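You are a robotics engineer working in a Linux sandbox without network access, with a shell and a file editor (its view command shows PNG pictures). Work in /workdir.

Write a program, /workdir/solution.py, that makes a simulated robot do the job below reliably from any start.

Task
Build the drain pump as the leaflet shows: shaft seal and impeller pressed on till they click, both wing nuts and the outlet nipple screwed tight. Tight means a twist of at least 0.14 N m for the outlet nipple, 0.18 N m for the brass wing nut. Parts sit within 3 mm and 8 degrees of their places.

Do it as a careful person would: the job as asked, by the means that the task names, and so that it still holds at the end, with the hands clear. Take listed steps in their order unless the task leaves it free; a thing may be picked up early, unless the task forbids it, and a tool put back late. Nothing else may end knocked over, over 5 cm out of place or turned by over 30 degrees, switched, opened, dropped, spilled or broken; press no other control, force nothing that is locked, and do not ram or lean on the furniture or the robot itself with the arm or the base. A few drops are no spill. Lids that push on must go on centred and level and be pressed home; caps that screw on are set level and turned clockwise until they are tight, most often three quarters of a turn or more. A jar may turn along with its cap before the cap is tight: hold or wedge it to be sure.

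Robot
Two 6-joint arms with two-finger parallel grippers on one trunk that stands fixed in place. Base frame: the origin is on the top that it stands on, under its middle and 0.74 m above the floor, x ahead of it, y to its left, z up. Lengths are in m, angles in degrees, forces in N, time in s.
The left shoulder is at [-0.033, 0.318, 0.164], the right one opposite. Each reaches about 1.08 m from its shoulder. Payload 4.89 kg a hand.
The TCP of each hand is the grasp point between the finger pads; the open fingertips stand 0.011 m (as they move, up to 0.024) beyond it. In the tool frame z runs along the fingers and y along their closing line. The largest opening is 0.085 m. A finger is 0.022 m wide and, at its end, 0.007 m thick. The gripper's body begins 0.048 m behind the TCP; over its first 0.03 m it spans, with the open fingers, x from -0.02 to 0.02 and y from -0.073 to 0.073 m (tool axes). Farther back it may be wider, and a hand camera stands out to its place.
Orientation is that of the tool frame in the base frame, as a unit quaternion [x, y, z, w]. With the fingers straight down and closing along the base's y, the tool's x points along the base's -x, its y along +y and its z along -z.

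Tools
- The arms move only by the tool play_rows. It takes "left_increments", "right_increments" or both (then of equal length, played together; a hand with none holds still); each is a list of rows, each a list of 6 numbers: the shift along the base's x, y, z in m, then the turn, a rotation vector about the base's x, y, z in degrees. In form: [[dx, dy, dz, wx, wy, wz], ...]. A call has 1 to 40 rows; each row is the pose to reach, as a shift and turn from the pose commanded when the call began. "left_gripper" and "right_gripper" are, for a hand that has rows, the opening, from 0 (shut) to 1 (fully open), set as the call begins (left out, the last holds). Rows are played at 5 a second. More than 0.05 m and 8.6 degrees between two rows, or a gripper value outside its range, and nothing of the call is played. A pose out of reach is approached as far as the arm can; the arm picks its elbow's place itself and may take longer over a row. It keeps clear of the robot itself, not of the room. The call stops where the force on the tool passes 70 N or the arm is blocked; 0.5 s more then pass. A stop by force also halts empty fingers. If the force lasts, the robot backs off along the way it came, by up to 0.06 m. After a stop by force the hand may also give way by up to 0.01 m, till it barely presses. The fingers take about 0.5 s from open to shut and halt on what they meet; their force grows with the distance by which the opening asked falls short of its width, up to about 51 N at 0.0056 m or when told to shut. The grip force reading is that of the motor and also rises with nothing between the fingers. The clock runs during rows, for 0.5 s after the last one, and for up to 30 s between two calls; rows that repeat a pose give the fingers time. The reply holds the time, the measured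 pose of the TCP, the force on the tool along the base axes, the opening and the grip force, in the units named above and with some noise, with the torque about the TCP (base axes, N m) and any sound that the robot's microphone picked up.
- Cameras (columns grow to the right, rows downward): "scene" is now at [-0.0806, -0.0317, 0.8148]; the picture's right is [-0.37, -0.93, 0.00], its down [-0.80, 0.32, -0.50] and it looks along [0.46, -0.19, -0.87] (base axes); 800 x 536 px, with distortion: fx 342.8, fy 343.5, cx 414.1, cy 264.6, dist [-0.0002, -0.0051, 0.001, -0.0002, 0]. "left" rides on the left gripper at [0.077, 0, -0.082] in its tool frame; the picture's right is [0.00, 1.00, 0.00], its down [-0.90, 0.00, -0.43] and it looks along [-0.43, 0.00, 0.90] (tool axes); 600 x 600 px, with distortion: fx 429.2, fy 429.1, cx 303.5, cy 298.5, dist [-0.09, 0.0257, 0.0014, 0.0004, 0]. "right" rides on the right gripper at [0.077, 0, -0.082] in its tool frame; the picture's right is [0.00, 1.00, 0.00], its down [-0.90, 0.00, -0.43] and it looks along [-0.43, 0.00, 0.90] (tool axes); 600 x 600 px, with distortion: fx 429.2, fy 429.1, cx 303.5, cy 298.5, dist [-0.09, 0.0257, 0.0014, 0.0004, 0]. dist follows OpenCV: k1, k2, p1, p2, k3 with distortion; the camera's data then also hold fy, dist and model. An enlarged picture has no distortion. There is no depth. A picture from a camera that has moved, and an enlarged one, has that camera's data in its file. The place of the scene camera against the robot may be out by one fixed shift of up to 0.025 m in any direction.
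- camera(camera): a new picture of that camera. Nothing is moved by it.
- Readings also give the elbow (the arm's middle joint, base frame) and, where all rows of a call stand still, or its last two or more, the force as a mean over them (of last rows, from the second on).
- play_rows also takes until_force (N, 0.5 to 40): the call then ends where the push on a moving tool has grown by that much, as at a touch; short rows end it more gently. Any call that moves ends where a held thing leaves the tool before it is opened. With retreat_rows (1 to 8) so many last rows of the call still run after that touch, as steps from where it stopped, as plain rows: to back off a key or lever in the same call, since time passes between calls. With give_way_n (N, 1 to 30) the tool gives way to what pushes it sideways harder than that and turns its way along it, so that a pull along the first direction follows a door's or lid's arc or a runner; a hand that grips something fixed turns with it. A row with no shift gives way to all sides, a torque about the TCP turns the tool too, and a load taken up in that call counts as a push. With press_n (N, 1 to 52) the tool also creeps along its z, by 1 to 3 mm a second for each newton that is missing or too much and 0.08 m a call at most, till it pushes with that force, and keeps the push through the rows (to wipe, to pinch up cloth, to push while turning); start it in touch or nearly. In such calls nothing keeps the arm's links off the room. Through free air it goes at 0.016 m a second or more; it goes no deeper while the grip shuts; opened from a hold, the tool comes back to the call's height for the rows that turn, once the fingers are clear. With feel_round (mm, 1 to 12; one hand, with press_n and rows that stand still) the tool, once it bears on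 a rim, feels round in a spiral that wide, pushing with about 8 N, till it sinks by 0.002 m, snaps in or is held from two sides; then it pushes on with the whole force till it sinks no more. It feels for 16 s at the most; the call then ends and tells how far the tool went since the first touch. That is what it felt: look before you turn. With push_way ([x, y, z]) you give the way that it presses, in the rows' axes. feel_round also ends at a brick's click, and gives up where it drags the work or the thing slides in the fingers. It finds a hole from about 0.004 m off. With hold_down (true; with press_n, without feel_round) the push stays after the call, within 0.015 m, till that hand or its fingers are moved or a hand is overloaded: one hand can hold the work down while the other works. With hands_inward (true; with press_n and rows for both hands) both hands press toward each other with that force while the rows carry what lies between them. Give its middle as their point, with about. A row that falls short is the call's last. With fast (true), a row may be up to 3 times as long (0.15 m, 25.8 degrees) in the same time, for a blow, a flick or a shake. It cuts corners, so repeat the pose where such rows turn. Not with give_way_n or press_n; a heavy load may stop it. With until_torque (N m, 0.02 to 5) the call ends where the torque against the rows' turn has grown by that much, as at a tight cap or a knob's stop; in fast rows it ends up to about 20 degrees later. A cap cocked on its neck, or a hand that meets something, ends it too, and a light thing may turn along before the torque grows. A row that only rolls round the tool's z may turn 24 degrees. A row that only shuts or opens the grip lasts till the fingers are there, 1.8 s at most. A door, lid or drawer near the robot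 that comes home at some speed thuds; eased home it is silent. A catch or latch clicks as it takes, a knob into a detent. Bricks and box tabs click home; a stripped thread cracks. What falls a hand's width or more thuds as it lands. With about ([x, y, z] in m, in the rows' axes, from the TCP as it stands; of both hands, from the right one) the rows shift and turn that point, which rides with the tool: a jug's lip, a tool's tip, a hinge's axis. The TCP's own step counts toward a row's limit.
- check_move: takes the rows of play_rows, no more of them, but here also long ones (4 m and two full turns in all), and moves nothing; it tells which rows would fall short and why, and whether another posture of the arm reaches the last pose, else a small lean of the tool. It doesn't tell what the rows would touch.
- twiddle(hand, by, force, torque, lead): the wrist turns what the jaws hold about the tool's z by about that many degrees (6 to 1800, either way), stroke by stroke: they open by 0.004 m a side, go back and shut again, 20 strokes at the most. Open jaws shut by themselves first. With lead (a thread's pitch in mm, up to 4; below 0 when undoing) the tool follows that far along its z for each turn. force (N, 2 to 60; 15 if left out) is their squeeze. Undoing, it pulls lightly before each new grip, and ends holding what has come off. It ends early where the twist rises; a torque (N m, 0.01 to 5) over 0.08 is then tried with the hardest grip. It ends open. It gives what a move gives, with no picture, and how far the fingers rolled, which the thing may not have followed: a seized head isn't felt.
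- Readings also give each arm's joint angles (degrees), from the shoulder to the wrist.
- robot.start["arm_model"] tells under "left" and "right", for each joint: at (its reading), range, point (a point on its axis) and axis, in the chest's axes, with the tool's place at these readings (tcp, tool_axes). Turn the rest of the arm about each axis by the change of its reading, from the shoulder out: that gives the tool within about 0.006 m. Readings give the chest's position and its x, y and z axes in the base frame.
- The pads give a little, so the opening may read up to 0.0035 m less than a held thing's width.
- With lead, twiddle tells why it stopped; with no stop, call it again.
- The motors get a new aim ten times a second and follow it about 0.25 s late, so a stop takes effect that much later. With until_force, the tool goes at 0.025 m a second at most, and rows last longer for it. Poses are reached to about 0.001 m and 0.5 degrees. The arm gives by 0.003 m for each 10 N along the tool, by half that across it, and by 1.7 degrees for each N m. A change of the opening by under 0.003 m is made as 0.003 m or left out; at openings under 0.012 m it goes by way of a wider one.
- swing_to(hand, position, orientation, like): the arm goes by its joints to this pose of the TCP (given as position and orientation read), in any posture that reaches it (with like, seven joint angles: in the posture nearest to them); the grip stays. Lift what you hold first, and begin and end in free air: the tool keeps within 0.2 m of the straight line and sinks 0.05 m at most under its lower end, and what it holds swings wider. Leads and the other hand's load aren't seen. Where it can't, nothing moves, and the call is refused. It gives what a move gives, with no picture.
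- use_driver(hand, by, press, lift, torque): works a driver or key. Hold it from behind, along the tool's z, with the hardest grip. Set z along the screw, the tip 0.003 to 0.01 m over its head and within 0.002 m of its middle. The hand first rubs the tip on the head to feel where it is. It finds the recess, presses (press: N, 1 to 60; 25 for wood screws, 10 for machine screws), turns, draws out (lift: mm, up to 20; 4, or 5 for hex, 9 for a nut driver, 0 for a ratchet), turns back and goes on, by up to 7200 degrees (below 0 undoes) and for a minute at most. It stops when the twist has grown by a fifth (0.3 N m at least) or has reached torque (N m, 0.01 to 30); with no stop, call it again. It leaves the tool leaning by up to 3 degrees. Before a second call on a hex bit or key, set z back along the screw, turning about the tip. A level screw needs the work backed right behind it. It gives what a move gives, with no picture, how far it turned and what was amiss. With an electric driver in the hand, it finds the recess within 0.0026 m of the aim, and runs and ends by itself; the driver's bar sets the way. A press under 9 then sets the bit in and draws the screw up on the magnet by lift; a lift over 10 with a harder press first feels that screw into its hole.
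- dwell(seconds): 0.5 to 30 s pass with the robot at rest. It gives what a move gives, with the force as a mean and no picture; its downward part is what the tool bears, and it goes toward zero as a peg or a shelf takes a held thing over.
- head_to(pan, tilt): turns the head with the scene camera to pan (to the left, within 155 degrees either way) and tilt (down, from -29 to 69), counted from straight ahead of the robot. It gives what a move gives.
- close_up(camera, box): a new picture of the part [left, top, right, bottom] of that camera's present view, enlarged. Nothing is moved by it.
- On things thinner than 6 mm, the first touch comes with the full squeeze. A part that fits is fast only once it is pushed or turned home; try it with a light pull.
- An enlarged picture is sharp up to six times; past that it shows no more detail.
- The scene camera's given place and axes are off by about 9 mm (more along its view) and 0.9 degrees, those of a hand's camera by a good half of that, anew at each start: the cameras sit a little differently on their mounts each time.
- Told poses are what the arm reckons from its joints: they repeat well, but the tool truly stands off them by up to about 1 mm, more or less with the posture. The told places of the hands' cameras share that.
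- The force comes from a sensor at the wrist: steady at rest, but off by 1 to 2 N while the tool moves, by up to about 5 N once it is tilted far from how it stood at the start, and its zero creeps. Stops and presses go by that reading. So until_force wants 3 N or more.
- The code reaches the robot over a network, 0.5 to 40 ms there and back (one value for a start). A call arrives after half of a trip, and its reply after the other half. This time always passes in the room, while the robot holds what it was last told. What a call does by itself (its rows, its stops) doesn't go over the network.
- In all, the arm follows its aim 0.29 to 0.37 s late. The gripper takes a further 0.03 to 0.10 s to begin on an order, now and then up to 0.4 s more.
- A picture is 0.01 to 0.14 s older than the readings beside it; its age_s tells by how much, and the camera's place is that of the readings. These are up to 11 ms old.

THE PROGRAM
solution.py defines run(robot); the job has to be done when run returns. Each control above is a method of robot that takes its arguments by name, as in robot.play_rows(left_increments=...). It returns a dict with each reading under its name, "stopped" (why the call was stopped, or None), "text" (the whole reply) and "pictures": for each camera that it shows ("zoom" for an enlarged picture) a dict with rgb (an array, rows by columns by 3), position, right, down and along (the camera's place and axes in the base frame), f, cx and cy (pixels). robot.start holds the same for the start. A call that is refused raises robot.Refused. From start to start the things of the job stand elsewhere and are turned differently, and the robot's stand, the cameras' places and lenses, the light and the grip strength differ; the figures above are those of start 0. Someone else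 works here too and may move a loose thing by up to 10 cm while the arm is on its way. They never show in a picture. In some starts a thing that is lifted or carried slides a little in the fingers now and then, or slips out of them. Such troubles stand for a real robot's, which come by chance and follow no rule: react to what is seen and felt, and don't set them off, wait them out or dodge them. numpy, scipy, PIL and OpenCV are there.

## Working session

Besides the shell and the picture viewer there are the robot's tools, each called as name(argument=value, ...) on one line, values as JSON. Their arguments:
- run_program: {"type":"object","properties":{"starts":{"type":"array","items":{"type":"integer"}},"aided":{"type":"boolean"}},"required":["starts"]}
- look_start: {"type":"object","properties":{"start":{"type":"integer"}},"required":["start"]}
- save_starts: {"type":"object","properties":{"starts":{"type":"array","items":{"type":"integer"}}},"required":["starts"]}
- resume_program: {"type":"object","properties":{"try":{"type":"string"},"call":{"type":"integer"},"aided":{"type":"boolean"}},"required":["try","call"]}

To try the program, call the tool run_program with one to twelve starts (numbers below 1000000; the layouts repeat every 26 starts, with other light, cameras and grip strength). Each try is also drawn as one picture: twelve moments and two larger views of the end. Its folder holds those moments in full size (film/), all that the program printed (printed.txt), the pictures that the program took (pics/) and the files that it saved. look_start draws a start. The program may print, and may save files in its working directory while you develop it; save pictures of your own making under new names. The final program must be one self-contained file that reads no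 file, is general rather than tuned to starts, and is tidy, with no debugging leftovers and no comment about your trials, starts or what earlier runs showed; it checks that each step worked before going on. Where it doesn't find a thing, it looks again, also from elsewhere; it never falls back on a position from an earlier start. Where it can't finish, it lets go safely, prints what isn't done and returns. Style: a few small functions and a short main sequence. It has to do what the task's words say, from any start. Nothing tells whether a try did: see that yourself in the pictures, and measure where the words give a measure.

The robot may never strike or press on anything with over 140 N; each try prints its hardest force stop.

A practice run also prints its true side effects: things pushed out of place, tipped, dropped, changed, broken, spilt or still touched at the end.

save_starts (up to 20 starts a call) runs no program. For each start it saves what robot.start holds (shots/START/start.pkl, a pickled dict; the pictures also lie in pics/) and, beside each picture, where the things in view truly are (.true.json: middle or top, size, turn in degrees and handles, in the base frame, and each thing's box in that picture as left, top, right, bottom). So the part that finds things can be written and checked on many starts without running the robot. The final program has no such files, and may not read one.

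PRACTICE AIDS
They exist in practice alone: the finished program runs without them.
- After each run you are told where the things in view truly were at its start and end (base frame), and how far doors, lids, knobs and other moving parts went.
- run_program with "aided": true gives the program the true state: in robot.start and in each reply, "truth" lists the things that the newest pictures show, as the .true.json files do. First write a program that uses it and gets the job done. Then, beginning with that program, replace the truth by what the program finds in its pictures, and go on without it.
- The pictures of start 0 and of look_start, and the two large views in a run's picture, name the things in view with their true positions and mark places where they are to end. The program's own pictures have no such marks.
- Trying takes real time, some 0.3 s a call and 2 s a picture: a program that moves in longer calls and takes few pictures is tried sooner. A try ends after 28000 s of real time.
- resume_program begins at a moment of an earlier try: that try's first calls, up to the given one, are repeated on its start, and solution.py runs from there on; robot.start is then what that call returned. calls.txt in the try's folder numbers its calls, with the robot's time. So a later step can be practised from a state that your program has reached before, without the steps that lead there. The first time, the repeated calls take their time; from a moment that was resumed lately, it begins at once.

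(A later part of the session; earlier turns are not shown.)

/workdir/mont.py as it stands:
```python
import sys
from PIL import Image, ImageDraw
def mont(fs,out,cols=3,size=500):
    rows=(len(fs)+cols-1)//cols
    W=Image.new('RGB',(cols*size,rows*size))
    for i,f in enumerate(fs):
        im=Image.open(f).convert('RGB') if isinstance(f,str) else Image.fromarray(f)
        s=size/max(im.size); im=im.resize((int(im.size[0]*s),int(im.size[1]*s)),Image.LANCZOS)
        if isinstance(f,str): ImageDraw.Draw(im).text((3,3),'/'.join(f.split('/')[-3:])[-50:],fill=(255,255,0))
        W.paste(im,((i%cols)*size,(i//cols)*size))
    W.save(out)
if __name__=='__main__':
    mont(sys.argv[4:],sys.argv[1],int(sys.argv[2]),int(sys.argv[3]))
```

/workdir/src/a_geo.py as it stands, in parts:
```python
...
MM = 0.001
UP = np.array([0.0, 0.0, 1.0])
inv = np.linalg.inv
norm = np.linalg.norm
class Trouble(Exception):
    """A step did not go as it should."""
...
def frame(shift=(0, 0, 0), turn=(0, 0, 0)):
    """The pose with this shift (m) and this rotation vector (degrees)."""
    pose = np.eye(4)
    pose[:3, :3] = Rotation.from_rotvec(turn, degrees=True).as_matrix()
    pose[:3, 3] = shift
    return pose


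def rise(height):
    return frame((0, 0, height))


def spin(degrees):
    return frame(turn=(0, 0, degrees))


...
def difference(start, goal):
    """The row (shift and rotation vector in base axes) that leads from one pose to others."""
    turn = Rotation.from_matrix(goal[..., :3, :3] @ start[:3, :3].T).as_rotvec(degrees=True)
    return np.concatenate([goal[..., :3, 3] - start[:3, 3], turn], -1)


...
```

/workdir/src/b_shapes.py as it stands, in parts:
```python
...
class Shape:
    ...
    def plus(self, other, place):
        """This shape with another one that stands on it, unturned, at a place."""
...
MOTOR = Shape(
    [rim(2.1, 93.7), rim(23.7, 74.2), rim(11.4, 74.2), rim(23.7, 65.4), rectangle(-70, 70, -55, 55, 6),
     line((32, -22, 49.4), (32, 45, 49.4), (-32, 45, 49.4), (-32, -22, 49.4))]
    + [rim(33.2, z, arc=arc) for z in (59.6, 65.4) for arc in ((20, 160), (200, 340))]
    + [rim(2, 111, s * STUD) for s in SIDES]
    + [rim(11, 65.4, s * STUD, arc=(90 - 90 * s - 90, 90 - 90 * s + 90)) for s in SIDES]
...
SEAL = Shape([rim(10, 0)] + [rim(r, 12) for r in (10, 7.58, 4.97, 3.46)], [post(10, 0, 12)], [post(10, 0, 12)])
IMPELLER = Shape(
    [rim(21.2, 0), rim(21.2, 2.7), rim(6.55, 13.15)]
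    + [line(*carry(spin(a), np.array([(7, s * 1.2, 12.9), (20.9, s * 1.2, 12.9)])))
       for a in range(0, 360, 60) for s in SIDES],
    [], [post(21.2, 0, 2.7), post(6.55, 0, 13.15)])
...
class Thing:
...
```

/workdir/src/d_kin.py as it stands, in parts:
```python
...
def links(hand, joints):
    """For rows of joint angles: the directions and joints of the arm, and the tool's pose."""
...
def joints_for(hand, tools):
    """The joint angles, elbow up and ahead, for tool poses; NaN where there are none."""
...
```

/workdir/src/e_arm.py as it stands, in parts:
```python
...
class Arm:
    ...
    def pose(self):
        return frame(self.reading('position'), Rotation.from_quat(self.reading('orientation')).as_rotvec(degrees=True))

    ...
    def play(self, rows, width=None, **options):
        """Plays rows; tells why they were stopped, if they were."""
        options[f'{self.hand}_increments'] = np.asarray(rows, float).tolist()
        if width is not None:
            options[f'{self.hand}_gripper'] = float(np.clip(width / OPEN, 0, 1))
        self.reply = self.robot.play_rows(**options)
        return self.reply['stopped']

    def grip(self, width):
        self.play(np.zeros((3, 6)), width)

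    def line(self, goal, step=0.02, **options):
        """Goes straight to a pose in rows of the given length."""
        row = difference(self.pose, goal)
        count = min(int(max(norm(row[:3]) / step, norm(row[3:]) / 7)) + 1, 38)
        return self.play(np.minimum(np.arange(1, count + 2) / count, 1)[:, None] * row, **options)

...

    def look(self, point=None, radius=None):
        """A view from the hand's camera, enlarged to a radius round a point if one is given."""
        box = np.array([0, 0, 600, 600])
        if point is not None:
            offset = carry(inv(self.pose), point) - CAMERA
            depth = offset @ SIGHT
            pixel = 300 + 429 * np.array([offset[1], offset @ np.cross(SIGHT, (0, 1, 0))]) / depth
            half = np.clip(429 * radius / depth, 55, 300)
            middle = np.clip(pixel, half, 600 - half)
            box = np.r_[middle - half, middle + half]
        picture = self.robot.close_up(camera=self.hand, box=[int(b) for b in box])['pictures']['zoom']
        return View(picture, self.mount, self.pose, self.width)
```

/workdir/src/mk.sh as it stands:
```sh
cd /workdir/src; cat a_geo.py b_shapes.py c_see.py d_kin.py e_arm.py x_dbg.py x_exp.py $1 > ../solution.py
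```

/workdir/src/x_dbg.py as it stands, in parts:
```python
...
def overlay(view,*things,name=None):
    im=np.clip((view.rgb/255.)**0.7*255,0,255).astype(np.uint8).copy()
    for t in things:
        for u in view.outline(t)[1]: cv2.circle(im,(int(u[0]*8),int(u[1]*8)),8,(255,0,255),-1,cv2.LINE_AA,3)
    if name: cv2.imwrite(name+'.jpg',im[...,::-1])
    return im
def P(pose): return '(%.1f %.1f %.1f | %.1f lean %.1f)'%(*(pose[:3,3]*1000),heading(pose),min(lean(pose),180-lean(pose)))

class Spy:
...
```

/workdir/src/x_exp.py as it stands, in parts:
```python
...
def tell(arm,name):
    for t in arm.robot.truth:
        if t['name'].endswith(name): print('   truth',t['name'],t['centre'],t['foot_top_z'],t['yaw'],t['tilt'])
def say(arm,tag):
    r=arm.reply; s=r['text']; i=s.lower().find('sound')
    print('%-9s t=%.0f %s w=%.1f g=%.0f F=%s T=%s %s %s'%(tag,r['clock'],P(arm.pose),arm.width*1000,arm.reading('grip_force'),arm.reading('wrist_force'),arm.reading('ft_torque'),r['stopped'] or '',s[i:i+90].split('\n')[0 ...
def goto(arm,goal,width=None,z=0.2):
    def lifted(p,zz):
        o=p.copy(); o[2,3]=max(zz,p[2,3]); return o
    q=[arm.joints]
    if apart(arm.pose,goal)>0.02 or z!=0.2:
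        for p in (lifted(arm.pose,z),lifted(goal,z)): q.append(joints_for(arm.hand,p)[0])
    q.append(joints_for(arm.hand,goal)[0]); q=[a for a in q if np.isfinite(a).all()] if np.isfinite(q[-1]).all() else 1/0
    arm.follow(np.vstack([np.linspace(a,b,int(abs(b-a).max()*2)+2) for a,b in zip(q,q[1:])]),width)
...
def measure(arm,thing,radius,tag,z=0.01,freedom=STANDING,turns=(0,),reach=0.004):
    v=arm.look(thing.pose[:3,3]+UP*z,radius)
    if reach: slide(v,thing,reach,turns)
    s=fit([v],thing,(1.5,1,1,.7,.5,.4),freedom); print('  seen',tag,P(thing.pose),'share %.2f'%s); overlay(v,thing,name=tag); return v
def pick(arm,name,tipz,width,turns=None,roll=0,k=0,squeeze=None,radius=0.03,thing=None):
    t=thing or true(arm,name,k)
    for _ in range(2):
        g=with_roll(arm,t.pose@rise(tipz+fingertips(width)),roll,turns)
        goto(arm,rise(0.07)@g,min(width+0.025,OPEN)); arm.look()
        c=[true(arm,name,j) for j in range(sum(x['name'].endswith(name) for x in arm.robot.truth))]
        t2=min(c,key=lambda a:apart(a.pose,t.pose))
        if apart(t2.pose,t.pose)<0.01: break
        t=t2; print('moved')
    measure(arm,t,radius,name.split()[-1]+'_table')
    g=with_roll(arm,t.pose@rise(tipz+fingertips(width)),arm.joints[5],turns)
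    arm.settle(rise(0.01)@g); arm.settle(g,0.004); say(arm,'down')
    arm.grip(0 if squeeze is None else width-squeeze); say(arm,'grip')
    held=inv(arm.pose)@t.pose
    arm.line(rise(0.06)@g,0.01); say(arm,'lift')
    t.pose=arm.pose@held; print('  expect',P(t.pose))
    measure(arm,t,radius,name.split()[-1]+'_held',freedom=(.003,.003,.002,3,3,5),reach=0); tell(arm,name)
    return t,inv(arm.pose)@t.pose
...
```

View /workdir/v/a.png

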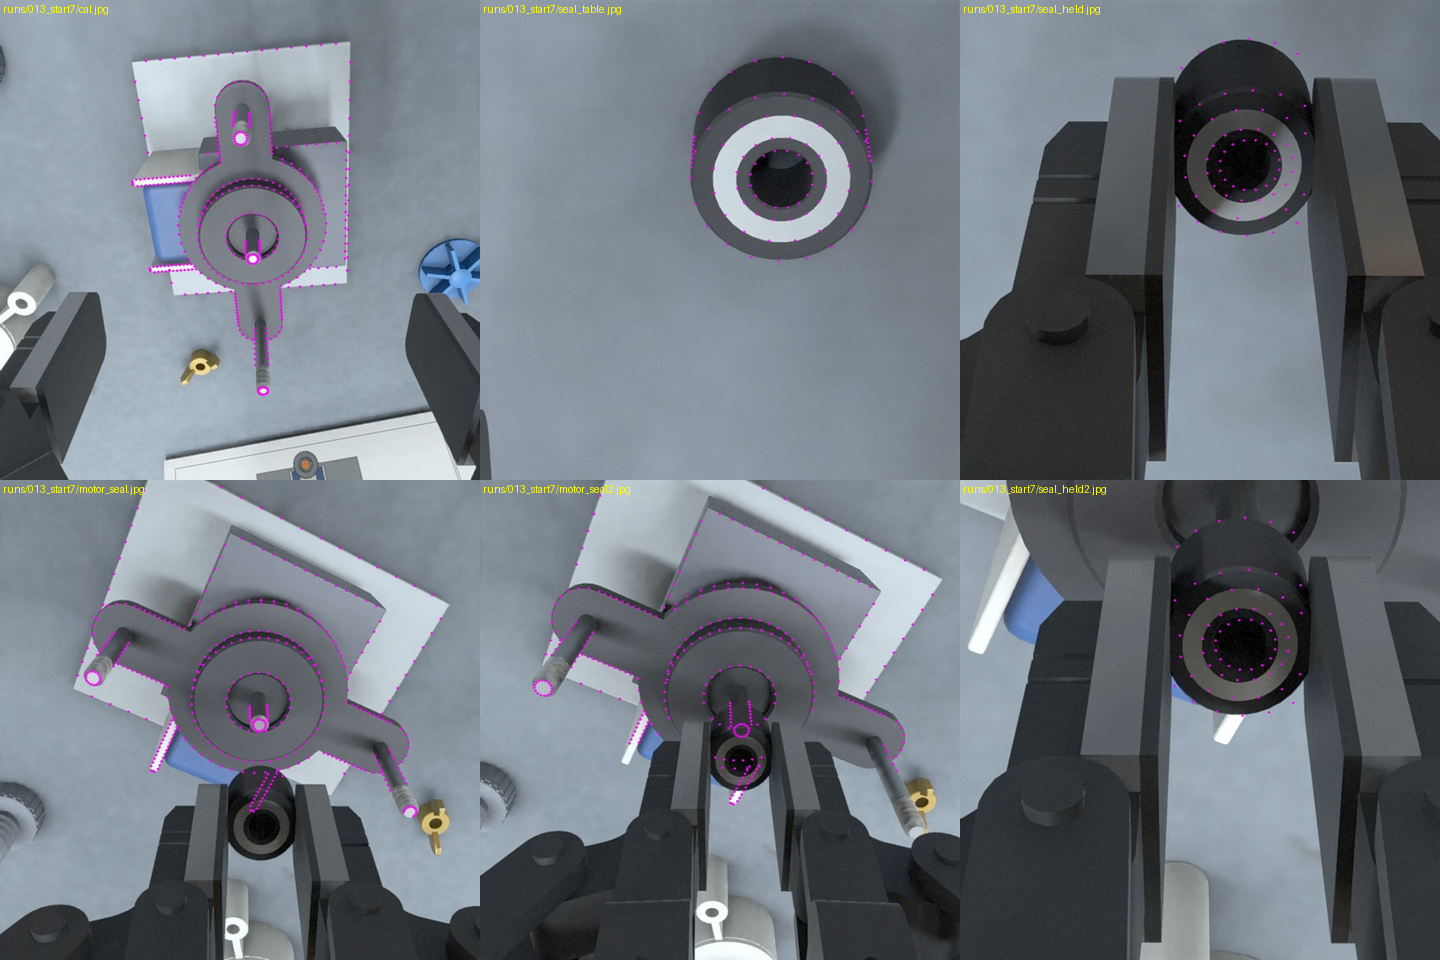

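```bash
cd /workdir/src && python3 -c "
import pickle,numpy as np
np.set_printoptions(precision=5,suppress=True)
m,p,h=pickle.load(open('../runs/013_start7/state.pkl','rb')); print(m,p,h)"
cat > y.py <<'E'
def run(robot):
    robot=Spy(robot); R=Arm(robot,'right')
    p0=R.pose
    def show(t): print('%-14s'%t,(difference(p0,R.pose)*[1000,1000,1000,1,1,1]).round(2),R.joints)
    for i in range(3): R.play(np.zeros((2,6))); show('zero')
    for ax in (0,1,2,3):
        for d in (1,1,1,1,-1,-1,-1,-1):
            r=np.zeros(6); r[ax]=d*(0.0003 if ax<3 else 0.2); R.play([r,r]); show('ax%d %+d'%(ax,d))
    R.reply=robot.dwell(seconds=2); show('dwell')
    for d in (1,-1,1,-1):
        r=np.zeros(6); r[2]=d*0.02; R.play([r/2,r,r]); show('z %+d'%d)
    print(R.reply['text'])
E
sh mk.sh y.py
```

```text
[-0.0037   0.00547 -0.01169 -0.74963 -0.07322 -0.05988] [[ 0.77603 -0.6307   0.       0.34784]
 [ 0.6307   0.77603  0.      -0.41617]
 [ 0.       0.       1.       0.     ]
 [ 0.       0.       0.       1.     ]] [[ 0.57354  0.81915 -0.00594  0.00051]
 [ 0.81917 -0.57352  0.00487  0.00065]
 [ 0.00058 -0.00766 -0.99997  0.03141]
 [ 0.       0.       0.       1.     ]]
```

resume_program(try="013_start7", call=24, aided=true)

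```text
start 7: the program ran to its end; ended at 92 s after 40 calls; force stops 0; side effects: pump seal is still touched; picture: runs/014_start7/film.png
truly, at the start (base frame, m): drain pump motor middle [0.347, -0.416, 0.056], turned 39.0 degrees; sealing ring middle [0.101, -0.072, 0.022], turned -54.0 degrees; pump housing middle [0.517, -0.526, 0.029], turned -18.0 degrees; check ball middle [0.221, -0.182, 0.008], turned 40.0 degrees; shaft seal middle [0.182, 0.022, 0.006], turned -175.0 degrees; impeller middle [0.324, -0.279, 0.007], turned 58.0 degrees; brass wing nut middle [0.473, -0.371, 0.009], turned 158.0 degrees; brass wing nut middle [0.405, -0.65, 0.009], turned 130.0 degrees; outlet nipple middle [0.373, -0.572, 0.02], turned -144.0 degrees; leaflet middle [0.478, -0.132, 0.133], turned -41.0 degrees
truly, at the end (base frame, m): drain pump motor middle [0.347, -0.416, 0.056], turned 39.0 degrees; sealing ring middle [0.101, -0.072, 0.022], turned -54.0 degrees; pump housing middle [0.517, -0.526, 0.029], turned -18.0 degrees; check ball middle [0.221, -0.182, 0.008], turned 40.0 degrees; shaft seal middle [0.347, -0.417, 0.146], turned 98.0 degrees; impeller middle [0.324, -0.279, 0.007], turned 58.0 degrees; brass wing nut middle [0.473, -0.371, 0.009], turned 158.0 degrees; brass wing nut middle [0.405, -0.65, 0.009], turned 130.0 degrees; outlet nipple middle [0.373, -0.572, 0.02], turned -144.0 degrees; leaflet middle [0.478, -0.132, 0.133], turned -41.0 degrees; small parts board middle [0.118, -0.096, 0.01], turned -54.0 degrees
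   0.   0. ] [-27.2 -31.3 138.  106.8  89.9  -1.4]
ax2 +1         [-0.1  0.1  0.8  0.   0.   0. ] [-27.2 -31.3 138.  106.8  89.9  -1.4]
ax2 +1         [-0.1  0.1  0.8  0.   0.   0. ] [-27.2 -31.3 138.  106.8  89.9  -1.4]
ax2 -1         [-0.1  0.1  0.8  0.   0.   0. ] [-27.2 -31.3 138.  106.8  89.9  -1.4]
ax2 -1         [-0.1  0.1  0.8  0.   0.   0. ] [-27.2 -31.3 138.  106.8  89.9  -1.4]
ax2 -1         [-0.1  0.1  0.8  0.   0.   0. ] [-27.2 -31.3 138.  106.8  89.9  -1.4]
ax2 -1         [ 0.2  0.3 -0.2  0.   0.   0. ] [-27.2 -31.2 138.2 107.   89.9  -1.4]
ax3 +1         [ 0.1  0.3 -0.1  0.   0.   0. ] [-27.2 -31.2 138.2 107.   89.9  -1.4]
ax3 +1         [ 0.1   0.2  -0.2   0.42 -0.21 -0.  ] [-27.7 -31.4 138.3 106.9  89.4  -1.9]
ax3 +1         [ 0.1   0.2  -0.2   0.42 -0.21 -0.  ] [-27.7 -31.4 138.3 106.9  89.4  -1.9]
ax3 +1         [ 0.1   0.2  -0.2   0.42 -0.21 -0.  ] [-27.7 -31.4 138.3 106.9  89.4  -1.9]
ax3 -1         [ 0.1   0.2  -0.2   0.42 -0.21 -0.  ] [-27.7 -31.4 138.3 106.9  89.4  -1.9]
ax3 -1         [ 0.1   0.2  -0.2   0.42 -0.21 -0.  ] [-27.7 -31.4 138.3 106.9  89.4  -1.9]
ax3 -1         [ 0.1   0.2  -0.2   0.42 -0.21 -0.  ] [-27.7 -31.4 138.3 106.9  89.4  -1.9]
ax3 -1         [ 0.2  0.3 -0.2  0.   0.   0. ] [-27.2 -31.2 138.2 107.   89.9  -1.4]
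dwell          [ 0.2  0.3 -0.2  0.   0.   0. ] [-27.2 -31.2 138.2 107.   89.9  -1.4]
z +1           [ 0.2  0.1 19.7  0.   0.   0. ] [-27.2 -32.2 135.6 103.4  89.9  -1.4]
z -1           [ 0.   0.2 -0.2  0.   0.   0. ] [-27.2 -31.2 138.2 107.   89.9  -1.4]
z +1           [ 0.2  0.  19.9  0.   0.   0. ] [-27.2 -32.2 135.5 103.4  89.9  -1.4]
z -1           [0.3 0.2 0.2 0.  0.  0. ] [-27.2 -31.2 138.1 107.   89.9  -1.4]
clock: 92.0
left_position: [0.4501, 0.3495, 0.39]
left_orientation: [-0.089, 0.996, 0.0, 0.0]
left_wrist_force: [-0.1, 0.0, -0.4]
left_ft_torque: [0.04, 0.0, 0.0]
left_width: 0.0851
left_grip_force: 0.0
left_joint angles: [-9.5, -15.6, 0.0, 97.0, 81.4, 90.0, 0.7]
left_elbow: [-0.0518, 0.3939, 0.5729]
right_position: [0.3482, -0.417, 0.1713]
right_orientation: [0.223, 0.975, 0.001, 0.0]
right_wrist_force: [0.1, -0.3, 0.2]
right_ft_torque: [0.03, 0.02, 0.01]
right_width: 0.0166
right_grip_force: 40.4
right_joint angles: [-27.2, -31.2, 0.0, 138.1, 107.0, 89.9, -1.4]
right_elbow: [-0.133, -0.3129, 0.528]
right joints allow a turn about the tool's z of: [170.0, -170.0]
chest position: [0.0001, 0.0, 0.164]
chest axes: [[1.0, 0.0, 0.0], [0.0, 1.0, 0.0], [0.0, 0.0, 1.0]]
head pan, tilt: [-30.0, 60.5]
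```

```bash
cd /workdir; head -24 runs/014_start7/printed.txt
```

```text
zero           [0.  0.1 0.  0.  0.  0. ] [-27.2 -31.2 138.1 106.9  89.9  -1.4]
zero           [0.  0.1 0.  0.  0.  0. ] [-27.2 -31.2 138.1 106.9  89.9  -1.4]
zero           [0.  0.1 0.  0.  0.  0. ] [-27.2 -31.2 138.1 106.9  89.9  -1.4]
ax0 +1         [0.  0.1 0.  0.  0.  0. ] [-27.2 -31.2 138.1 106.9  89.9  -1.4]
ax0 +1         [ 0.9 -0.2  0.2  0.   0.   0. ] [-27.2 -31.  138.1 107.   89.9  -1.4]
ax0 +1         [ 0.9 -0.2  0.2  0.   0.   0. ] [-27.2 -31.  138.1 107.   89.9  -1.4]
ax0 +1         [ 0.9 -0.2  0.2  0.   0.   0. ] [-27.2 -31.  138.1 107.   89.9  -1.4]
ax0 -1         [ 0.9 -0.2  0.2  0.   0.   0. ] [-27.2 -31.  138.1 107.   89.9  -1.4]
ax0 -1         [ 0.9 -0.2  0.2  0.   0.   0. ] [-27.2 -31.  138.1 107.   89.9  -1.4]
ax0 -1         [ 0.9 -0.2  0.2  0.   0.   0. ] [-27.2 -31.  138.1 107.   89.9  -1.4]
ax0 -1         [0.1 0.4 0.  0.  0.  0. ] [-27.2 -31.2 138.2 106.9  89.9  -1.4]
ax1 +1         [ 0.1  0.4 -0.1  0.   0.   0. ] [-27.2 -31.2 138.2 106.9  89.9  -1.4]
ax1 +1         [ 0.1  0.4 -0.1  0.   0.   0. ] [-27.2 -31.2 138.2 106.9  89.9  -1.4]
ax1 +1         [ 0.1  0.4 -0.1  0.   0.   0. ] [-27.2 -31.2 138.2 106.9  89.9  -1.4]
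ax1 +1         [0.5 1.1 0.  0.  0.  0. ] [-27.  -31.1 138.1 107.   89.9  -1.2]
ax1 -1         [0.4 1.1 0.  0.  0.  0. ] [-27.  -31.1 138.1 107.   89.9  -1.2]
ax1 -1         [ 0.2  0.1 -0.1  0.   0.   0. ] [-27.2 -31.2 138.2 106.9  89.9  -1.4]
ax1 -1         [ 0.2  0.1 -0.2  0.   0.   0. ] [-27.2 -31.2 138.2 107.   89.9  -1.4]
ax1 -1         [ 0.2  0.1 -0.2  0.   0.   0. ] [-27.2 -31.2 138.2 107.   89.9  -1.4]
ax2 +1         [ 0.2  0.1 -0.2  0.   0.   0. ] [-27.2 -31.2 138.2 107.   89.9  -1.4]
ax2 +1         [-0.1  0.1  0.8  0.   0.   0. ] [-27.2 -31.3 138.  106.8  89.9  -1.4]
ax2 +1         [-0.1  0.1  0.8  0.   0.   0. ] [-27.2 -31.3 138.  106.8  89.9  -1.4]
ax2 +1         [-0.1  0.1  0.8  0.   0.   0. ] [-27.2 -31.3 138.  106.8  89.9  -1.4]
ax2 -1         [-0.1  0.1  0.8  0.   0.   0. ] [-27.2 -31.3 138.  106.8  89.9  -1.4]
```

```bash
cd /workdir/src
python3 - <<'E'
s=open('e_arm.py').read()
a=s.index("    def line(self"); b=s.index("    def look(")
s=s[:a]+'''    def shift(self, row, step=0.02, **options):
        """Goes straight by a shift and turn, in rows of the given length."""
        count = min(int(max(norm(row[:3]) / step, norm(row[3:]) / 7)) + 1, 39)
        return self.play(np.minimum(np.arange(1, count + 2) / count, 1)[:, None] * row, **options)

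    def lift(self, height, step=0.02, **options):
        return self.shift(np.array([0, 0, height, 0, 0, 0]), step, **options)

    def line(self, goal, step=0.02, **options):
        return self.shift(difference(self.pose, goal), step, **options)

    def settle(self, goal, step=0.02):
        """Comes down exactly on a pose: the arm heeds only steps of some length."""
        if self.line(rise(4 * MM) @ goal, step) or self.line(goal):
            raise Trouble(f'the {self.hand} hand met something')

    def follow(self, path, width=None):
        """Goes through rows of joint angles that lie close together."""
        tools = links(self.hand, path)[-1]
        steps = np.array([difference(a, b) for a, b in zip(tools, tools[1:])])
        effort = np.r_[0, np.cumsum(np.max([norm(steps[:, :3], axis=1) / 0.038, norm(steps[:, 3:], axis=1) / 7,
                                            abs(np.diff(path, axis=0))[:, :3].max(1) / 5], 0))]
        marks = np.linspace(0, effort[-1], int(effort[-1]) + 2)[1:]
        rows = tools[np.r_[np.searchsorted(effort, marks[:-1]), -1, -1]]
        for chunk in np.array_split(rows, len(rows) // 24 + 1):
            if self.play(difference(self.pose, chunk), width):
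                raise Trouble(f'the {self.hand} arm was stopped on its way')

'''+s[b:]
open('e_arm.py','w').write(s)
s=open('x_exp.py').read()
s=s[:s.index("def run(robot)")]
s=s.replace("arm.settle(rise(0.01)@g); arm.settle(g,0.004)","arm.line(rise(0.015)@g); arm.settle(g,0.005)")
s=s.replace("""    held=inv(arm.pose)@t.pose
    arm.line(rise(0.06)@g,0.01)""","""    held=inv(arm.pose)@t.pose; held[1,3]=0
    arm.lift(0.06,0.01)""")
s=s.replace("freedom=(.003,.003,.002,3,3,5),reach=0); tell","freedom=(.003,.003,.002,3,3,5),reach=0.002); tell")
s+='''
def begin(robot):
    robot=Spy(robot); R,L=Arm(robot,'right'),Arm(robot,'left')
    R.mount[:]=[-0.0037,0.00547,-0.01169,-0.74963,-0.07322,-0.05988]
    return R,L,Thing('motor',MOTOR,frame((.3478,-.4162,0),(0,0,39.1)))
def at(motor,held,z,roll=0,turns=None,xy=(0,0)):
    return min((motor.pose@frame((*xy,z))@spin(a)@inv(held) for a in (turns or range(0,360,5))),key=lambda p:abs(np.nan_to_num(joints_for('right',p)[0,5],nan=999)-roll))
def snap(arm,point,r,name,*things): overlay(arm.look(point,r),*things,name=name)
def push(R,force,n=8,**k):
    R.play(np.zeros((n,6)),press_n=force,**k); say(R,'press%d'%force)
def extra(R):
    s=R.reply['text']; print('     TEXT',[l for l in s.split('\\n') if not l.startswith(('left','right_','chest','head','clock','right joints'))])
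'''
open('x_exp.py','w').write(s)
E
cat > y.py <<'E'
def run(robot):
    R,L,motor=begin(robot)
    seal=Thing('seal',SEAL,R.pose@frame((0.0005,0,0.0314),(180,0,0)))
    R.lift(0.005); seal.pose=R.pose@frame((0.0005,0,0.0314),(180,0,0))
    measure(R,seal,0.025,'seal_held',freedom=(.003,.003,.002,3,3,5),reach=0.002); held=inv(R.pose)@seal.pose; print(P(held))
    held=frame(held[:3,3],(180,0,0))
    R.settle(at(motor,held,0.096)); say(R,'above')
    for d in (-0.010,-0.010,-0.004,-0.002,-0.002):
        R.lift(d,0.002,until_force=12); say(R,'z%.1f'%((R.pose@held)[2,3]*1000))
    R.grip(0.03); R.lift(0.03); snap(R,motor.pose[:3,3]+UP*0.08,0.03,'seal_in'); tell(R,'shaft seal')
    R.grip(0.009); say(R,'narrow')
    g=at(motor,frame((0,0,0.024),(180,0,0)),0.086); R.settle(g,0.005); say(R,'over')
    R.lift(-0.014,0.001,until_force=5); say(R,'touch')
    for f in (8,15,25,35,45,50): push(R,f); extra(R)
    R.lift(0.05,0.01); R.grip(0.06); snap(R,motor.pose[:3,3]+UP*0.08,0.03,'seal_home'); tell(R,'shaft seal')
    R.robot.truth=[dict(name='impeller',centre=[0.324,-0.279,0],foot_top_z=[0],yaw=58)]
    imp,held=pick(R,'impeller',0.001,0.0424,turns=range(30,390,60),radius=0.035)
    print(P(held)); held=frame(held[:3,3])@frame(turn=(180,0,0))
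    goto(R,at(motor,held,0.13)); measure(R,motor,0.08,'motor_imp',z=0.07,reach=0)
    R.settle(at(motor,held,0.096)); say(R,'above')
    for d in (-0.004,)*4:
        s=R.lift(d,0.001,until_force=6); say(R,'z%.1f'%((R.pose@held)[2,3]*1000))
        if s: break
    for f in (8,15,25,35,45): push(R,f); extra(R)
    R.grip(0.06); R.lift(0.05,0.01); snap(R,motor.pose[:3,3]+UP*0.08,0.04,'imp_home'); tell(R,'impeller'); tell(R,'shaft seal')
E
sh mk.sh y.py
```

```text
(no output)
```

resume_program(try="013_start7", call=24, aided=true)

```text
start 7: the program ran to its end; ended at 125 s after 50 calls; force stops 0; side effects: none; picture: runs/015_start7/film.png
truly, at the start (base frame, m): drain pump motor middle [0.347, -0.416, 0.056], turned 39.0 degrees; sealing ring middle [0.101, -0.072, 0.022], turned -54.0 degrees; pump housing middle [0.517, -0.526, 0.029], turned -18.0 degrees; check ball middle [0.221, -0.182, 0.008], turned 40.0 degrees; shaft seal middle [0.182, 0.022, 0.006], turned -175.0 degrees; impeller middle [0.324, -0.279, 0.007], turned 58.0 degrees; brass wing nut middle [0.473, -0.371, 0.009], turned 158.0 degrees; brass wing nut middle [0.405, -0.65, 0.009], turned 130.0 degrees; outlet nipple middle [0.373, -0.572, 0.02], turned -144.0 degrees; leaflet middle [0.478, -0.132, 0.133], turned -41.0 degrees
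truly, at the end (base frame, m): drain pump motor middle [0.347, -0.416, 0.056], turned 39.0 degrees; sealing ring middle [0.101, -0.072, 0.022], turned -54.0 degrees; pump housing middle [0.517, -0.526, 0.029], turned -18.0 degrees; check ball middle [0.221, -0.182, 0.008], turned 40.0 degrees; impeller middle [0.347, -0.416, 0.091], turned 4.0 degrees; brass wing nut middle [0.473, -0.371, 0.009], turned 158.0 degrees; brass wing nut middle [0.405, -0.65, 0.009], turned 130.0 degrees; outlet nipple middle [0.373, -0.572, 0.02], turned -144.0 degrees; leaflet middle [0.478, -0.132, 0.133], turned -41.0 degrees; small parts board middle [0.118, -0.096, 0.01], turned -54.0 degrees
5   t=77 (348.6 -416.0 107.5 | 154.2 lean 0.4) w=9.0 g=0 F=[-7.4  2.5 33.4] T=[0.18 0.26 0.03]  
     TEXT []
press45   t=80 (348.8 -416.0 107.5 | 154.1 lean 0.6) w=9.0 g=0 F=[-6.5  1.4 40.9] T=[0.12 0.24 0.02]  
     TEXT []
press50   t=82 (348.9 -415.9 107.4 | 154.1 lean 0.5) w=9.0 g=0 F=[-9.5  2.8 49.4] T=[ 0.17  0.42 -0.02]  
     TEXT []
   truth shaft seal [0.347, -0.416, 0.077] [0.071, 0.083] 102.0 0
  seen impeller_table (323.8 -278.9 0.0 | 58.0 lean 0.0) share 0.80
down      t=93 (324.1 -278.9 24.6 | -151.8 lean 0.6) w=67.8 g=0 F=[ 0.1 -0.2  0.6] T=[0.03 0.01 0.02]  
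grip      t=94 (324.1 -279.1 25.1 | -151.8 lean 0.3) w=41.6 g=40 F=[-0.9 -0.3  4.1] T=[-0.04  0.07 -0.01]  
lift      t=97 (323.9 -279.3 84.0 | -151.8 lean 0.3) w=41.6 g=39 F=[ 0.7 -0.3 -0.4] T=[0.05 0.09 0.  ]  
  expect (323.8 -279.4 58.9 | 58.0 lean 0.1)
  seen impeller_held (324.5 -279.0 58.5 | 57.8 lean 0.3) share 0.79
   truth impeller [0.324, -0.28, 0.066] [0.059, 0.074] 58.0 1
(-0.6 0.1 25.5 | 150.5 lean 0.5)
  seen motor_imp (348.0 -416.2 0.0 | 39.1 lean 0.0) share 0.80
above     t=102 (347.7 -415.6 121.7 | 154.5 lean 0.1) w=41.6 g=40 F=[ 0.3 -0.7  0.3] T=[0.1  0.05 0.01]  
z92.1     t=104 (347.7 -415.3 117.6 | 154.5 lean 0.1) w=41.6 g=40 F=[ 0.6 -0.5 -0.2] T=[0.06 0.07 0.01]  
z88.1     t=106 (347.5 -415.4 113.6 | 154.5 lean 0.1) w=41.6 g=40 F=[ 0.3 -0.2  0.2] T=[0.   0.04 0.01]  
z84.0     t=108 (347.9 -415.9 109.5 | 154.5 lean 0.1) w=41.6 g=40 F=[ 0.5 -0.1  0.5] T=[0.01 0.07 0.01]  
z83.9     t=110 (348.0 -416.0 109.4 | 154.5 lean 0.1) w=41.6 g=39 F=[ 0.6 -0.4  1.6] T=[0.05 0.1  0.01] stopped in row 5 (right hand): the force on the tool changed by as much as was asked; the commanded pose now lies on the row's line, as far along as the tool got 
press8    t=112 (347.7 -415.9 109.3 | 154.5 lean 0.3) w=41.6 g=40 F=[ 1.3 -0.6  5.7] T=[-0.01  0.18  0.01]  
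     TEXT []
press15   t=114 (348.0 -416.1 109.0 | 154.3 lean 0.3) w=41.6 g=40 F=[-0.4  0.  16.5] T=[0.02 0.21 0.  ]  
     TEXT []
press25   t=116 (347.6 -415.8 108.0 | 154.5 lean 0.3) w=41.6 g=40 F=[-4.8  3.2 23.3] T=[-0.07  0.27  0.05]  
     TEXT ['heard: snap']
press35   t=119 (347.6 -415.9 107.9 | 154.5 lean 0.1) w=41.6 g=40 F=[-8.4  3.5 34.4] T=[0.07 0.26 0.04]  
     TEXT []
press45   t=121 (347.7 -415.8 107.5 | 154.3 lean 0.3) w=41.6 g=40 F=[-7.9  2.7 42.1] T=[0.08 0.23 0.03]  
     TEXT []
   truth impeller [0.347, -0.416, 0.091] [0.084, 0.098] 4.0 0
   truth shaft seal [0.347, -0.416, 0.077] [0.071, 0.083] 102.0 0
```

```bash
cd /workdir; head -24 runs/015_start7/printed.txt | cut -c1-170; python3 mont.py v/a.png 3 440 runs/015_start7/{seal_held,seal_in,seal_home,impeller_table,impeller_held,imp_home}.jpg; grep -c . runs/015_start7/calls.txt; head -3 runs/015_start7/calls.txt; tail -3 runs/015_start7/calls.txt
```

```text
  seen seal_held (348.2 -416.5 145.1 | 154.2 lean 0.1) share 0.48
(-0.1 0.6 31.3 | 0.0 lean 0.2)
above     t=51 (347.7 -416.8 127.2 | 154.2 lean 0.1) w=16.6 g=40 F=[ 0.1 -0.5  0.5] T=[0.08 0.02 0.  ]  
z86.7     t=53 (347.9 -416.6 118.0 | 153.7 lean 0.2) w=19.5 g=40 F=[4.4 2.  2.5] T=[ 0.08 -0.05  0.02]  
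z76.2     t=55 (347.8 -416.6 107.5 | 153.8 lean 0.1) w=19.5 g=39 F=[2.7 2.2 1.9] T=[ 0.16 -0.01  0.  ]  
z73.6     t=57 (348.2 -416.8 104.9 | 153.8 lean 0.0) w=19.5 g=40 F=[2.3 2.9 4.1] T=[ 0.12 -0.02  0.  ]  
z72.9     t=58 (348.0 -416.3 104.2 | 153.8 lean 0.1) w=19.5 g=40 F=[3.9 2.9 3.3] T=[0.09 0.02 0.03]  
z71.5     t=59 (348.5 -416.8 102.8 | 153.8 lean 0.1) w=19.5 g=40 F=[ 0.2  3.5 12.2] T=[ 0.23  0.08 -0.01]  
   truth shaft seal [0.347, -0.417, 0.078] [0.072, 0.084] 98.0 0
narrow    t=64 (346.8 -417.0 129.3 | 153.7 lean 0.1) w=9.0 g=0 F=[ 0.1 -0.4 -0.8] T=[ 0.08  0.02 -0.01]  
over      t=67 (347.8 -416.3 110.6 | 154.1 lean 0.5) w=9.0 g=0 F=[ 0.4 -0.5  0.8] T=[0.08 0.06 0.02]  
touch     t=68 (347.7 -416.1 108.7 | 154.1 lean 0.5) w=9.0 g=0 F=[ 0.4 -0.7  1.3] T=[0.12 0.08 0.01] stopped in row 5 (right hand): the force on the tool changed by as mu
press8    t=70 (347.9 -416.1 108.5 | 154.1 lean 0.5) w=9.0 g=0 F=[-1.3  0.1  9.1] T=[0.12 0.11 0.01]  
     TEXT []
press15   t=73 (348.0 -416.0 108.4 | 154.1 lean 0.5) w=9.0 g=0 F=[-3.   0.9 14.8] T=[0.16 0.17 0.  ]  
     TEXT []
press25   t=75 (348.3 -416.0 107.5 | 154.1 lean 0.4) w=9.0 g=0 F=[-5.9  2.  24.2] T=[ 0.11  0.25 -0.05]  
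     TEXT ['heard: snap']
press35   t=77 (348.6 -416.0 107.5 | 154.2 lean 0.4) w=9.0 g=0 F=[-7.4  2.5 33.4] T=[0.18 0.26 0.03]  
     TEXT []
press45   t=80 (348.8 -416.0 107.5 | 154.1 lean 0.6) w=9.0 g=0 F=[-6.5  1.4 40.9] T=[0.12 0.24 0.02]  
     TEXT []
press50   t=82 (348.9 -415.9 107.4 | 154.1 lean 0.5) w=9.0 g=0 F=[-9.5  2.8 49.4] T=[ 0.17  0.42 -0.02]  
     TEXT []
74
1 2.1 s play_rows
2 5.7 s play_rows
3 10.6 s play_rows
72 123.1 s play_rows
73 125.2 s play_rows
74 125.2 s close_up
```

View /workdir/v/a.png

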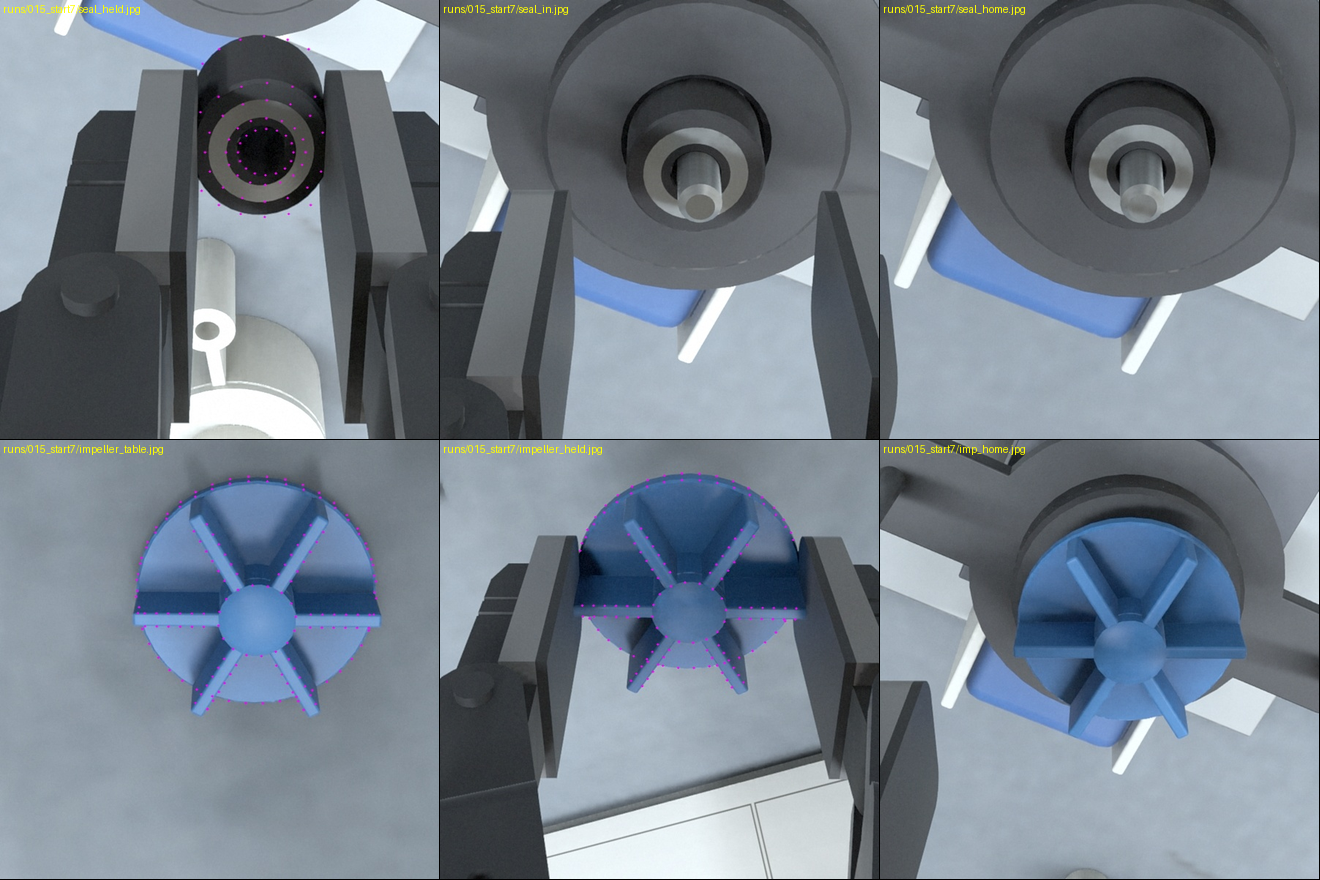

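```bash
cd /workdir/src
cat > y.py <<'E'
def fake(R,name,x,y,z,yaw): R.robot.truth=[dict(name=name,centre=[x,y,0],foot_top_z=[z],yaw=yaw,tilt=0)]
def run(robot):
    R,L,motor=begin(robot)
    fake(R,'ring',.101,-.072,.019,-54)
    ring,held=pick(R,'ring',0.0004,0.0586,radius=0.05,squeeze=0.002)
    print(P(held)); held=frame(held[:3,3])@frame(turn=(180,0,0))
    motor.shape=MOTOR.plus(IMPELLER,(0,0,.083))
    goto(R,at(motor,held,0.13,turns=(0,180))); measure(R,motor,0.08,'motor_ring',z=0.07,reach=0)
    R.settle(at(motor,held,0.078,turns=(0,180)),0.005); say(R,'above'); snap(R,motor.pose[:3,3]+UP*0.07,0.05,'ring_above')
    for d in (-0.004,)*4:
        s=R.lift(d,0.001,until_force=4); say(R,'z%.1f'%((R.pose@held)[2,3]*1000))
        if s: break
    R.grip(0.07); R.lift(0.06,0.01); snap(R,motor.pose[:3,3]+UP*0.07,0.05,'ring_home'); tell(R,'ring')
    fake(R,'housing',.517,-.526,0,-18)
    h,held=pick(R,'housing',0.036,0.029,radius=0.085,turns=(90,270,0,180))
    print(P(held))
    goto(R,at(motor,held,0.15,turns=(0,))); measure(R,motor,0.1,'motor_h',z=0.07,reach=0)
    R.settle(at(motor,held,0.114,turns=(0,)),0.005); say(R,'above'); h.pose=R.pose@held; snap(R,motor.pose[:3,3]+UP*0.11,0.09,'h_above',h,motor)
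    for d in (-0.005,)*2+(-0.01,)*3+(-0.005,)*3:
        s=R.lift(d,0.002,until_force=8); say(R,'z%.1f'%((R.pose@held)[2,3]*1000))
        if s: break
    push(R,10); extra(R)
    R.grip(0.05); R.lift(0.06,0.01); snap(R,motor.pose[:3,3]+UP*0.1,0.09,'h_home'); tell(R,'housing'); tell(R,'ring'); R.lift(0.003)
E
sh mk.sh y.py
```

```text
(no output)
```

resume_program(try="015_start7", call=73, aided=true)

```text
start 7: the program ran to its end; ended at 196 s after 47 calls; force stops 0; side effects: none; picture: runs/016_start7/film.png
truly, at the start (base frame, m): drain pump motor middle [0.347, -0.416, 0.056], turned 39.0 degrees; sealing ring middle [0.101, -0.072, 0.022], turned -54.0 degrees; pump housing middle [0.517, -0.526, 0.029], turned -18.0 degrees; check ball middle [0.221, -0.182, 0.008], turned 40.0 degrees; shaft seal middle [0.182, 0.022, 0.006], turned -175.0 degrees; impeller middle [0.324, -0.279, 0.007], turned 58.0 degrees; brass wing nut middle [0.473, -0.371, 0.009], turned 158.0 degrees; brass wing nut middle [0.405, -0.65, 0.009], turned 130.0 degrees; outlet nipple middle [0.373, -0.572, 0.02], turned -144.0 degrees; leaflet middle [0.478, -0.132, 0.133], turned -41.0 degrees
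truly, at the end (base frame, m): drain pump motor middle [0.347, -0.416, 0.056], turned 39.0 degrees; sealing ring middle [0.101, -0.072, 0.022], turned -54.0 degrees; pump housing middle [0.361, -0.433, 0.096], turned 39.0 degrees; check ball middle [0.221, -0.182, 0.008], turned 40.0 degrees; impeller middle [0.347, -0.416, 0.091], turned 4.0 degrees; brass wing nut middle [0.473, -0.371, 0.009], turned 158.0 degrees; brass wing nut middle [0.405, -0.65, 0.009], turned 130.0 degrees; outlet nipple middle [0.373, -0.572, 0.02], turned -144.0 degrees; leaflet middle [0.478, -0.132, 0.133], turned -41.0 degrees; small parts board middle [0.119, -0.096, 0.01], turned -54.0 degrees
.02]  
z69.9     t=151 (347.1 -417.4 89.8 | -140.8 lean 0.2) w=56.3 g=0 F=[0.1 0.2 0.3] T=[-0.04  0.02  0.01]  
z65.8     t=153 (347.6 -417.5 85.7 | -140.8 lean 0.2) w=56.3 g=0 F=[-0.1  0.1 -0.1] T=[-0.02  0.    0.01]  
z65.7     t=154 (347.7 -417.7 85.6 | -140.8 lean 0.2) w=56.3 g=0 F=[ 0.7 -0.1  0.1] T=[0.01 0.09 0.  ] stopped in row 4 (right hand): the force on the tool changed by as much as was asked; the commanded pose now lies on the row's line, as far along as the tool got 
   truth sealing ring [0.101, -0.072, 0.022] [0.019, 0.024] -54.0 0
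  seen housing_table (524.5 -505.3 0.0 | -17.7 lean 0.0) share 0.89
down      t=166 (524.6 -505.6 60.4 | 162.3 lean 0.4) w=54.4 g=0 F=[0.  0.1 0.2] T=[-0.03  0.01  0.  ]  
grip      t=168 (524.5 -505.5 60.4 | 162.3 lean 0.3) w=30.1 g=40 F=[0.7 0.  0.2] T=[-0.09  0.08  0.02]  
lift      t=170 (524.6 -505.6 120.6 | 162.3 lean 0.4) w=30.1 g=39 F=[ 0.3 -0.1 -1.8] T=[0.03 0.04 0.  ]  
  expect (524.6 -505.5 60.2 | -17.7 lean 0.1)
  seen housing_held (524.5 -505.4 60.5 | -17.8 lean 0.1) share 0.84
   truth pump housing [0.517, -0.526, 0.089] [0.06, 0.118] -18.0 0
(-0.2 0.2 60.1 | -179.9 lean 0.5)
  seen motor_h (347.9 -416.4 0.0 | 39.2 lean 0.0) share 0.46
above     t=176 (348.4 -416.5 173.9 | -140.4 lean 0.5) w=30.1 g=40 F=[ 0.4  0.3 -0.8] T=[-0.04  0.07  0.  ]  
z109.5    t=178 (348.3 -416.3 169.6 | -140.5 lean 0.6) w=30.1 g=39 F=[0.4 1.2 0.4] T=[ 0.    0.11 -0.02]  
z104.0    t=179 (349.4 -415.6 164.1 | -140.5 lean 0.3) w=30.1 g=39 F=[ 1.3  2.1 -0.1] T=[ 0.18 -0.04 -0.02]  
z96.4     t=181 (349.1 -415.7 156.5 | -140.6 lean 0.6) w=30.1 g=39 F=[3.1 4.5 5.2] T=[ 0.09  0.14 -0.03]  
z84.2     t=183 (348.6 -415.6 144.3 | -140.5 lean 0.5) w=30.1 g=39 F=[ 0.5  1.4 -0.3] T=[ 0.03  0.04 -0.03]  
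z74.8     t=186 (348.5 -415.9 134.9 | -140.5 lean 0.5) w=30.1 g=39 F=[ 1.2  0.9 -0.4] T=[ 0.05  0.07 -0.01]  
z69.2     t=187 (348.3 -415.7 129.3 | -140.6 lean 0.2) w=30.1 g=40 F=[2.  2.4 0. ] T=[ 0.1  -0.08 -0.04]  
z68.0     t=188 (348.3 -415.8 128.1 | -140.5 lean 0.5) w=30.1 g=40 F=[0.2 0.  0.1] T=[-0.03  0.02 -0.01] stopped in row 4 (right hand): the force on the tool changed by as much as was asked; the commanded pose now lies on the row's line, as far along as the tool got 
press10   t=190 (348.3 -415.7 128.0 | -140.5 lean 0.4) w=30.1 g=40 F=[-2.3  1.   8.8] T=[-0.01 -0.01  0.01]  
     TEXT []
   truth pump housing [0.361, -0.433, 0.096] [0.067, 0.126] 39.0 1
   truth sealing ring [0.101, -0.072, 0.022] [0.019, 0.024] -54.0 0
```

```bash
cd /workdir; head -14 runs/016_start7/printed.txt | cut -c1-170; python3 mont.py v/a.png 3 440 runs/016_start7/{ring_table,ring_held,ring_above,housing_held,motor_h,h_home}.jpg
```

```text
  seen ring_table (100.8 -71.4 19.0 | -54.0 lean 0.0) share 0.96
down      t=135 (100.9 -71.2 39.1 | -119.1 lean 0.2) w=84.5 g=0 F=[ 0.2 -0.4  0.2] T=[0.06 0.01 0.01]  
grip      t=136 (100.9 -71.2 39.2 | -119.1 lean 0.2) w=57.0 g=1 F=[ 0.2 -0.2  0.4] T=[0.01 0.02 0.  ]  
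lift      t=138 (100.9 -71.4 99.0 | -119.1 lean 0.2) w=56.3 g=0 F=[ 0.3 -0.3 -0.1] T=[ 0.03  0.06 -0.01]  
  expect (100.8 -71.6 78.8 | -54.0 lean 0.0)
  seen ring_held (100.6 -69.9 79.1 | -54.0 lean 0.3) share 0.08
   truth sealing ring [0.101, -0.072, 0.022] [0.019, 0.024] -54.0 0
(-1.2 0.9 19.9 | -65.1 lean 0.3)
  seen motor_ring (347.8 -416.4 0.0 | 39.1 lean 0.0) share 0.79
above     t=148 (347.0 -417.3 97.6 | -140.8 lean 0.2) w=56.3 g=0 F=[ 0.2 -0.2  0. ] T=[0.02 0.03 0.01]  
z74.1     t=150 (347.4 -417.6 94.0 | -140.8 lean 0.2) w=56.3 g=0 F=[0.4 0.3 0.1] T=[-0.04  0.06  0.02]  
z69.9     t=151 (347.1 -417.4 89.8 | -140.8 lean 0.2) w=56.3 g=0 F=[0.1 0.2 0.3] T=[-0.04  0.02  0.01]  
z65.8     t=153 (347.6 -417.5 85.7 | -140.8 lean 0.2) w=56.3 g=0 F=[-0.1  0.1 -0.1] T=[-0.02  0.    0.01]  
z65.7     t=154 (347.7 -417.7 85.6 | -140.8 lean 0.2) w=56.3 g=0 F=[ 0.7 -0.1  0.1] T=[0.01 0.09 0.  ] stopped in row 4 (right hand): the force on the tool changed by as 
```

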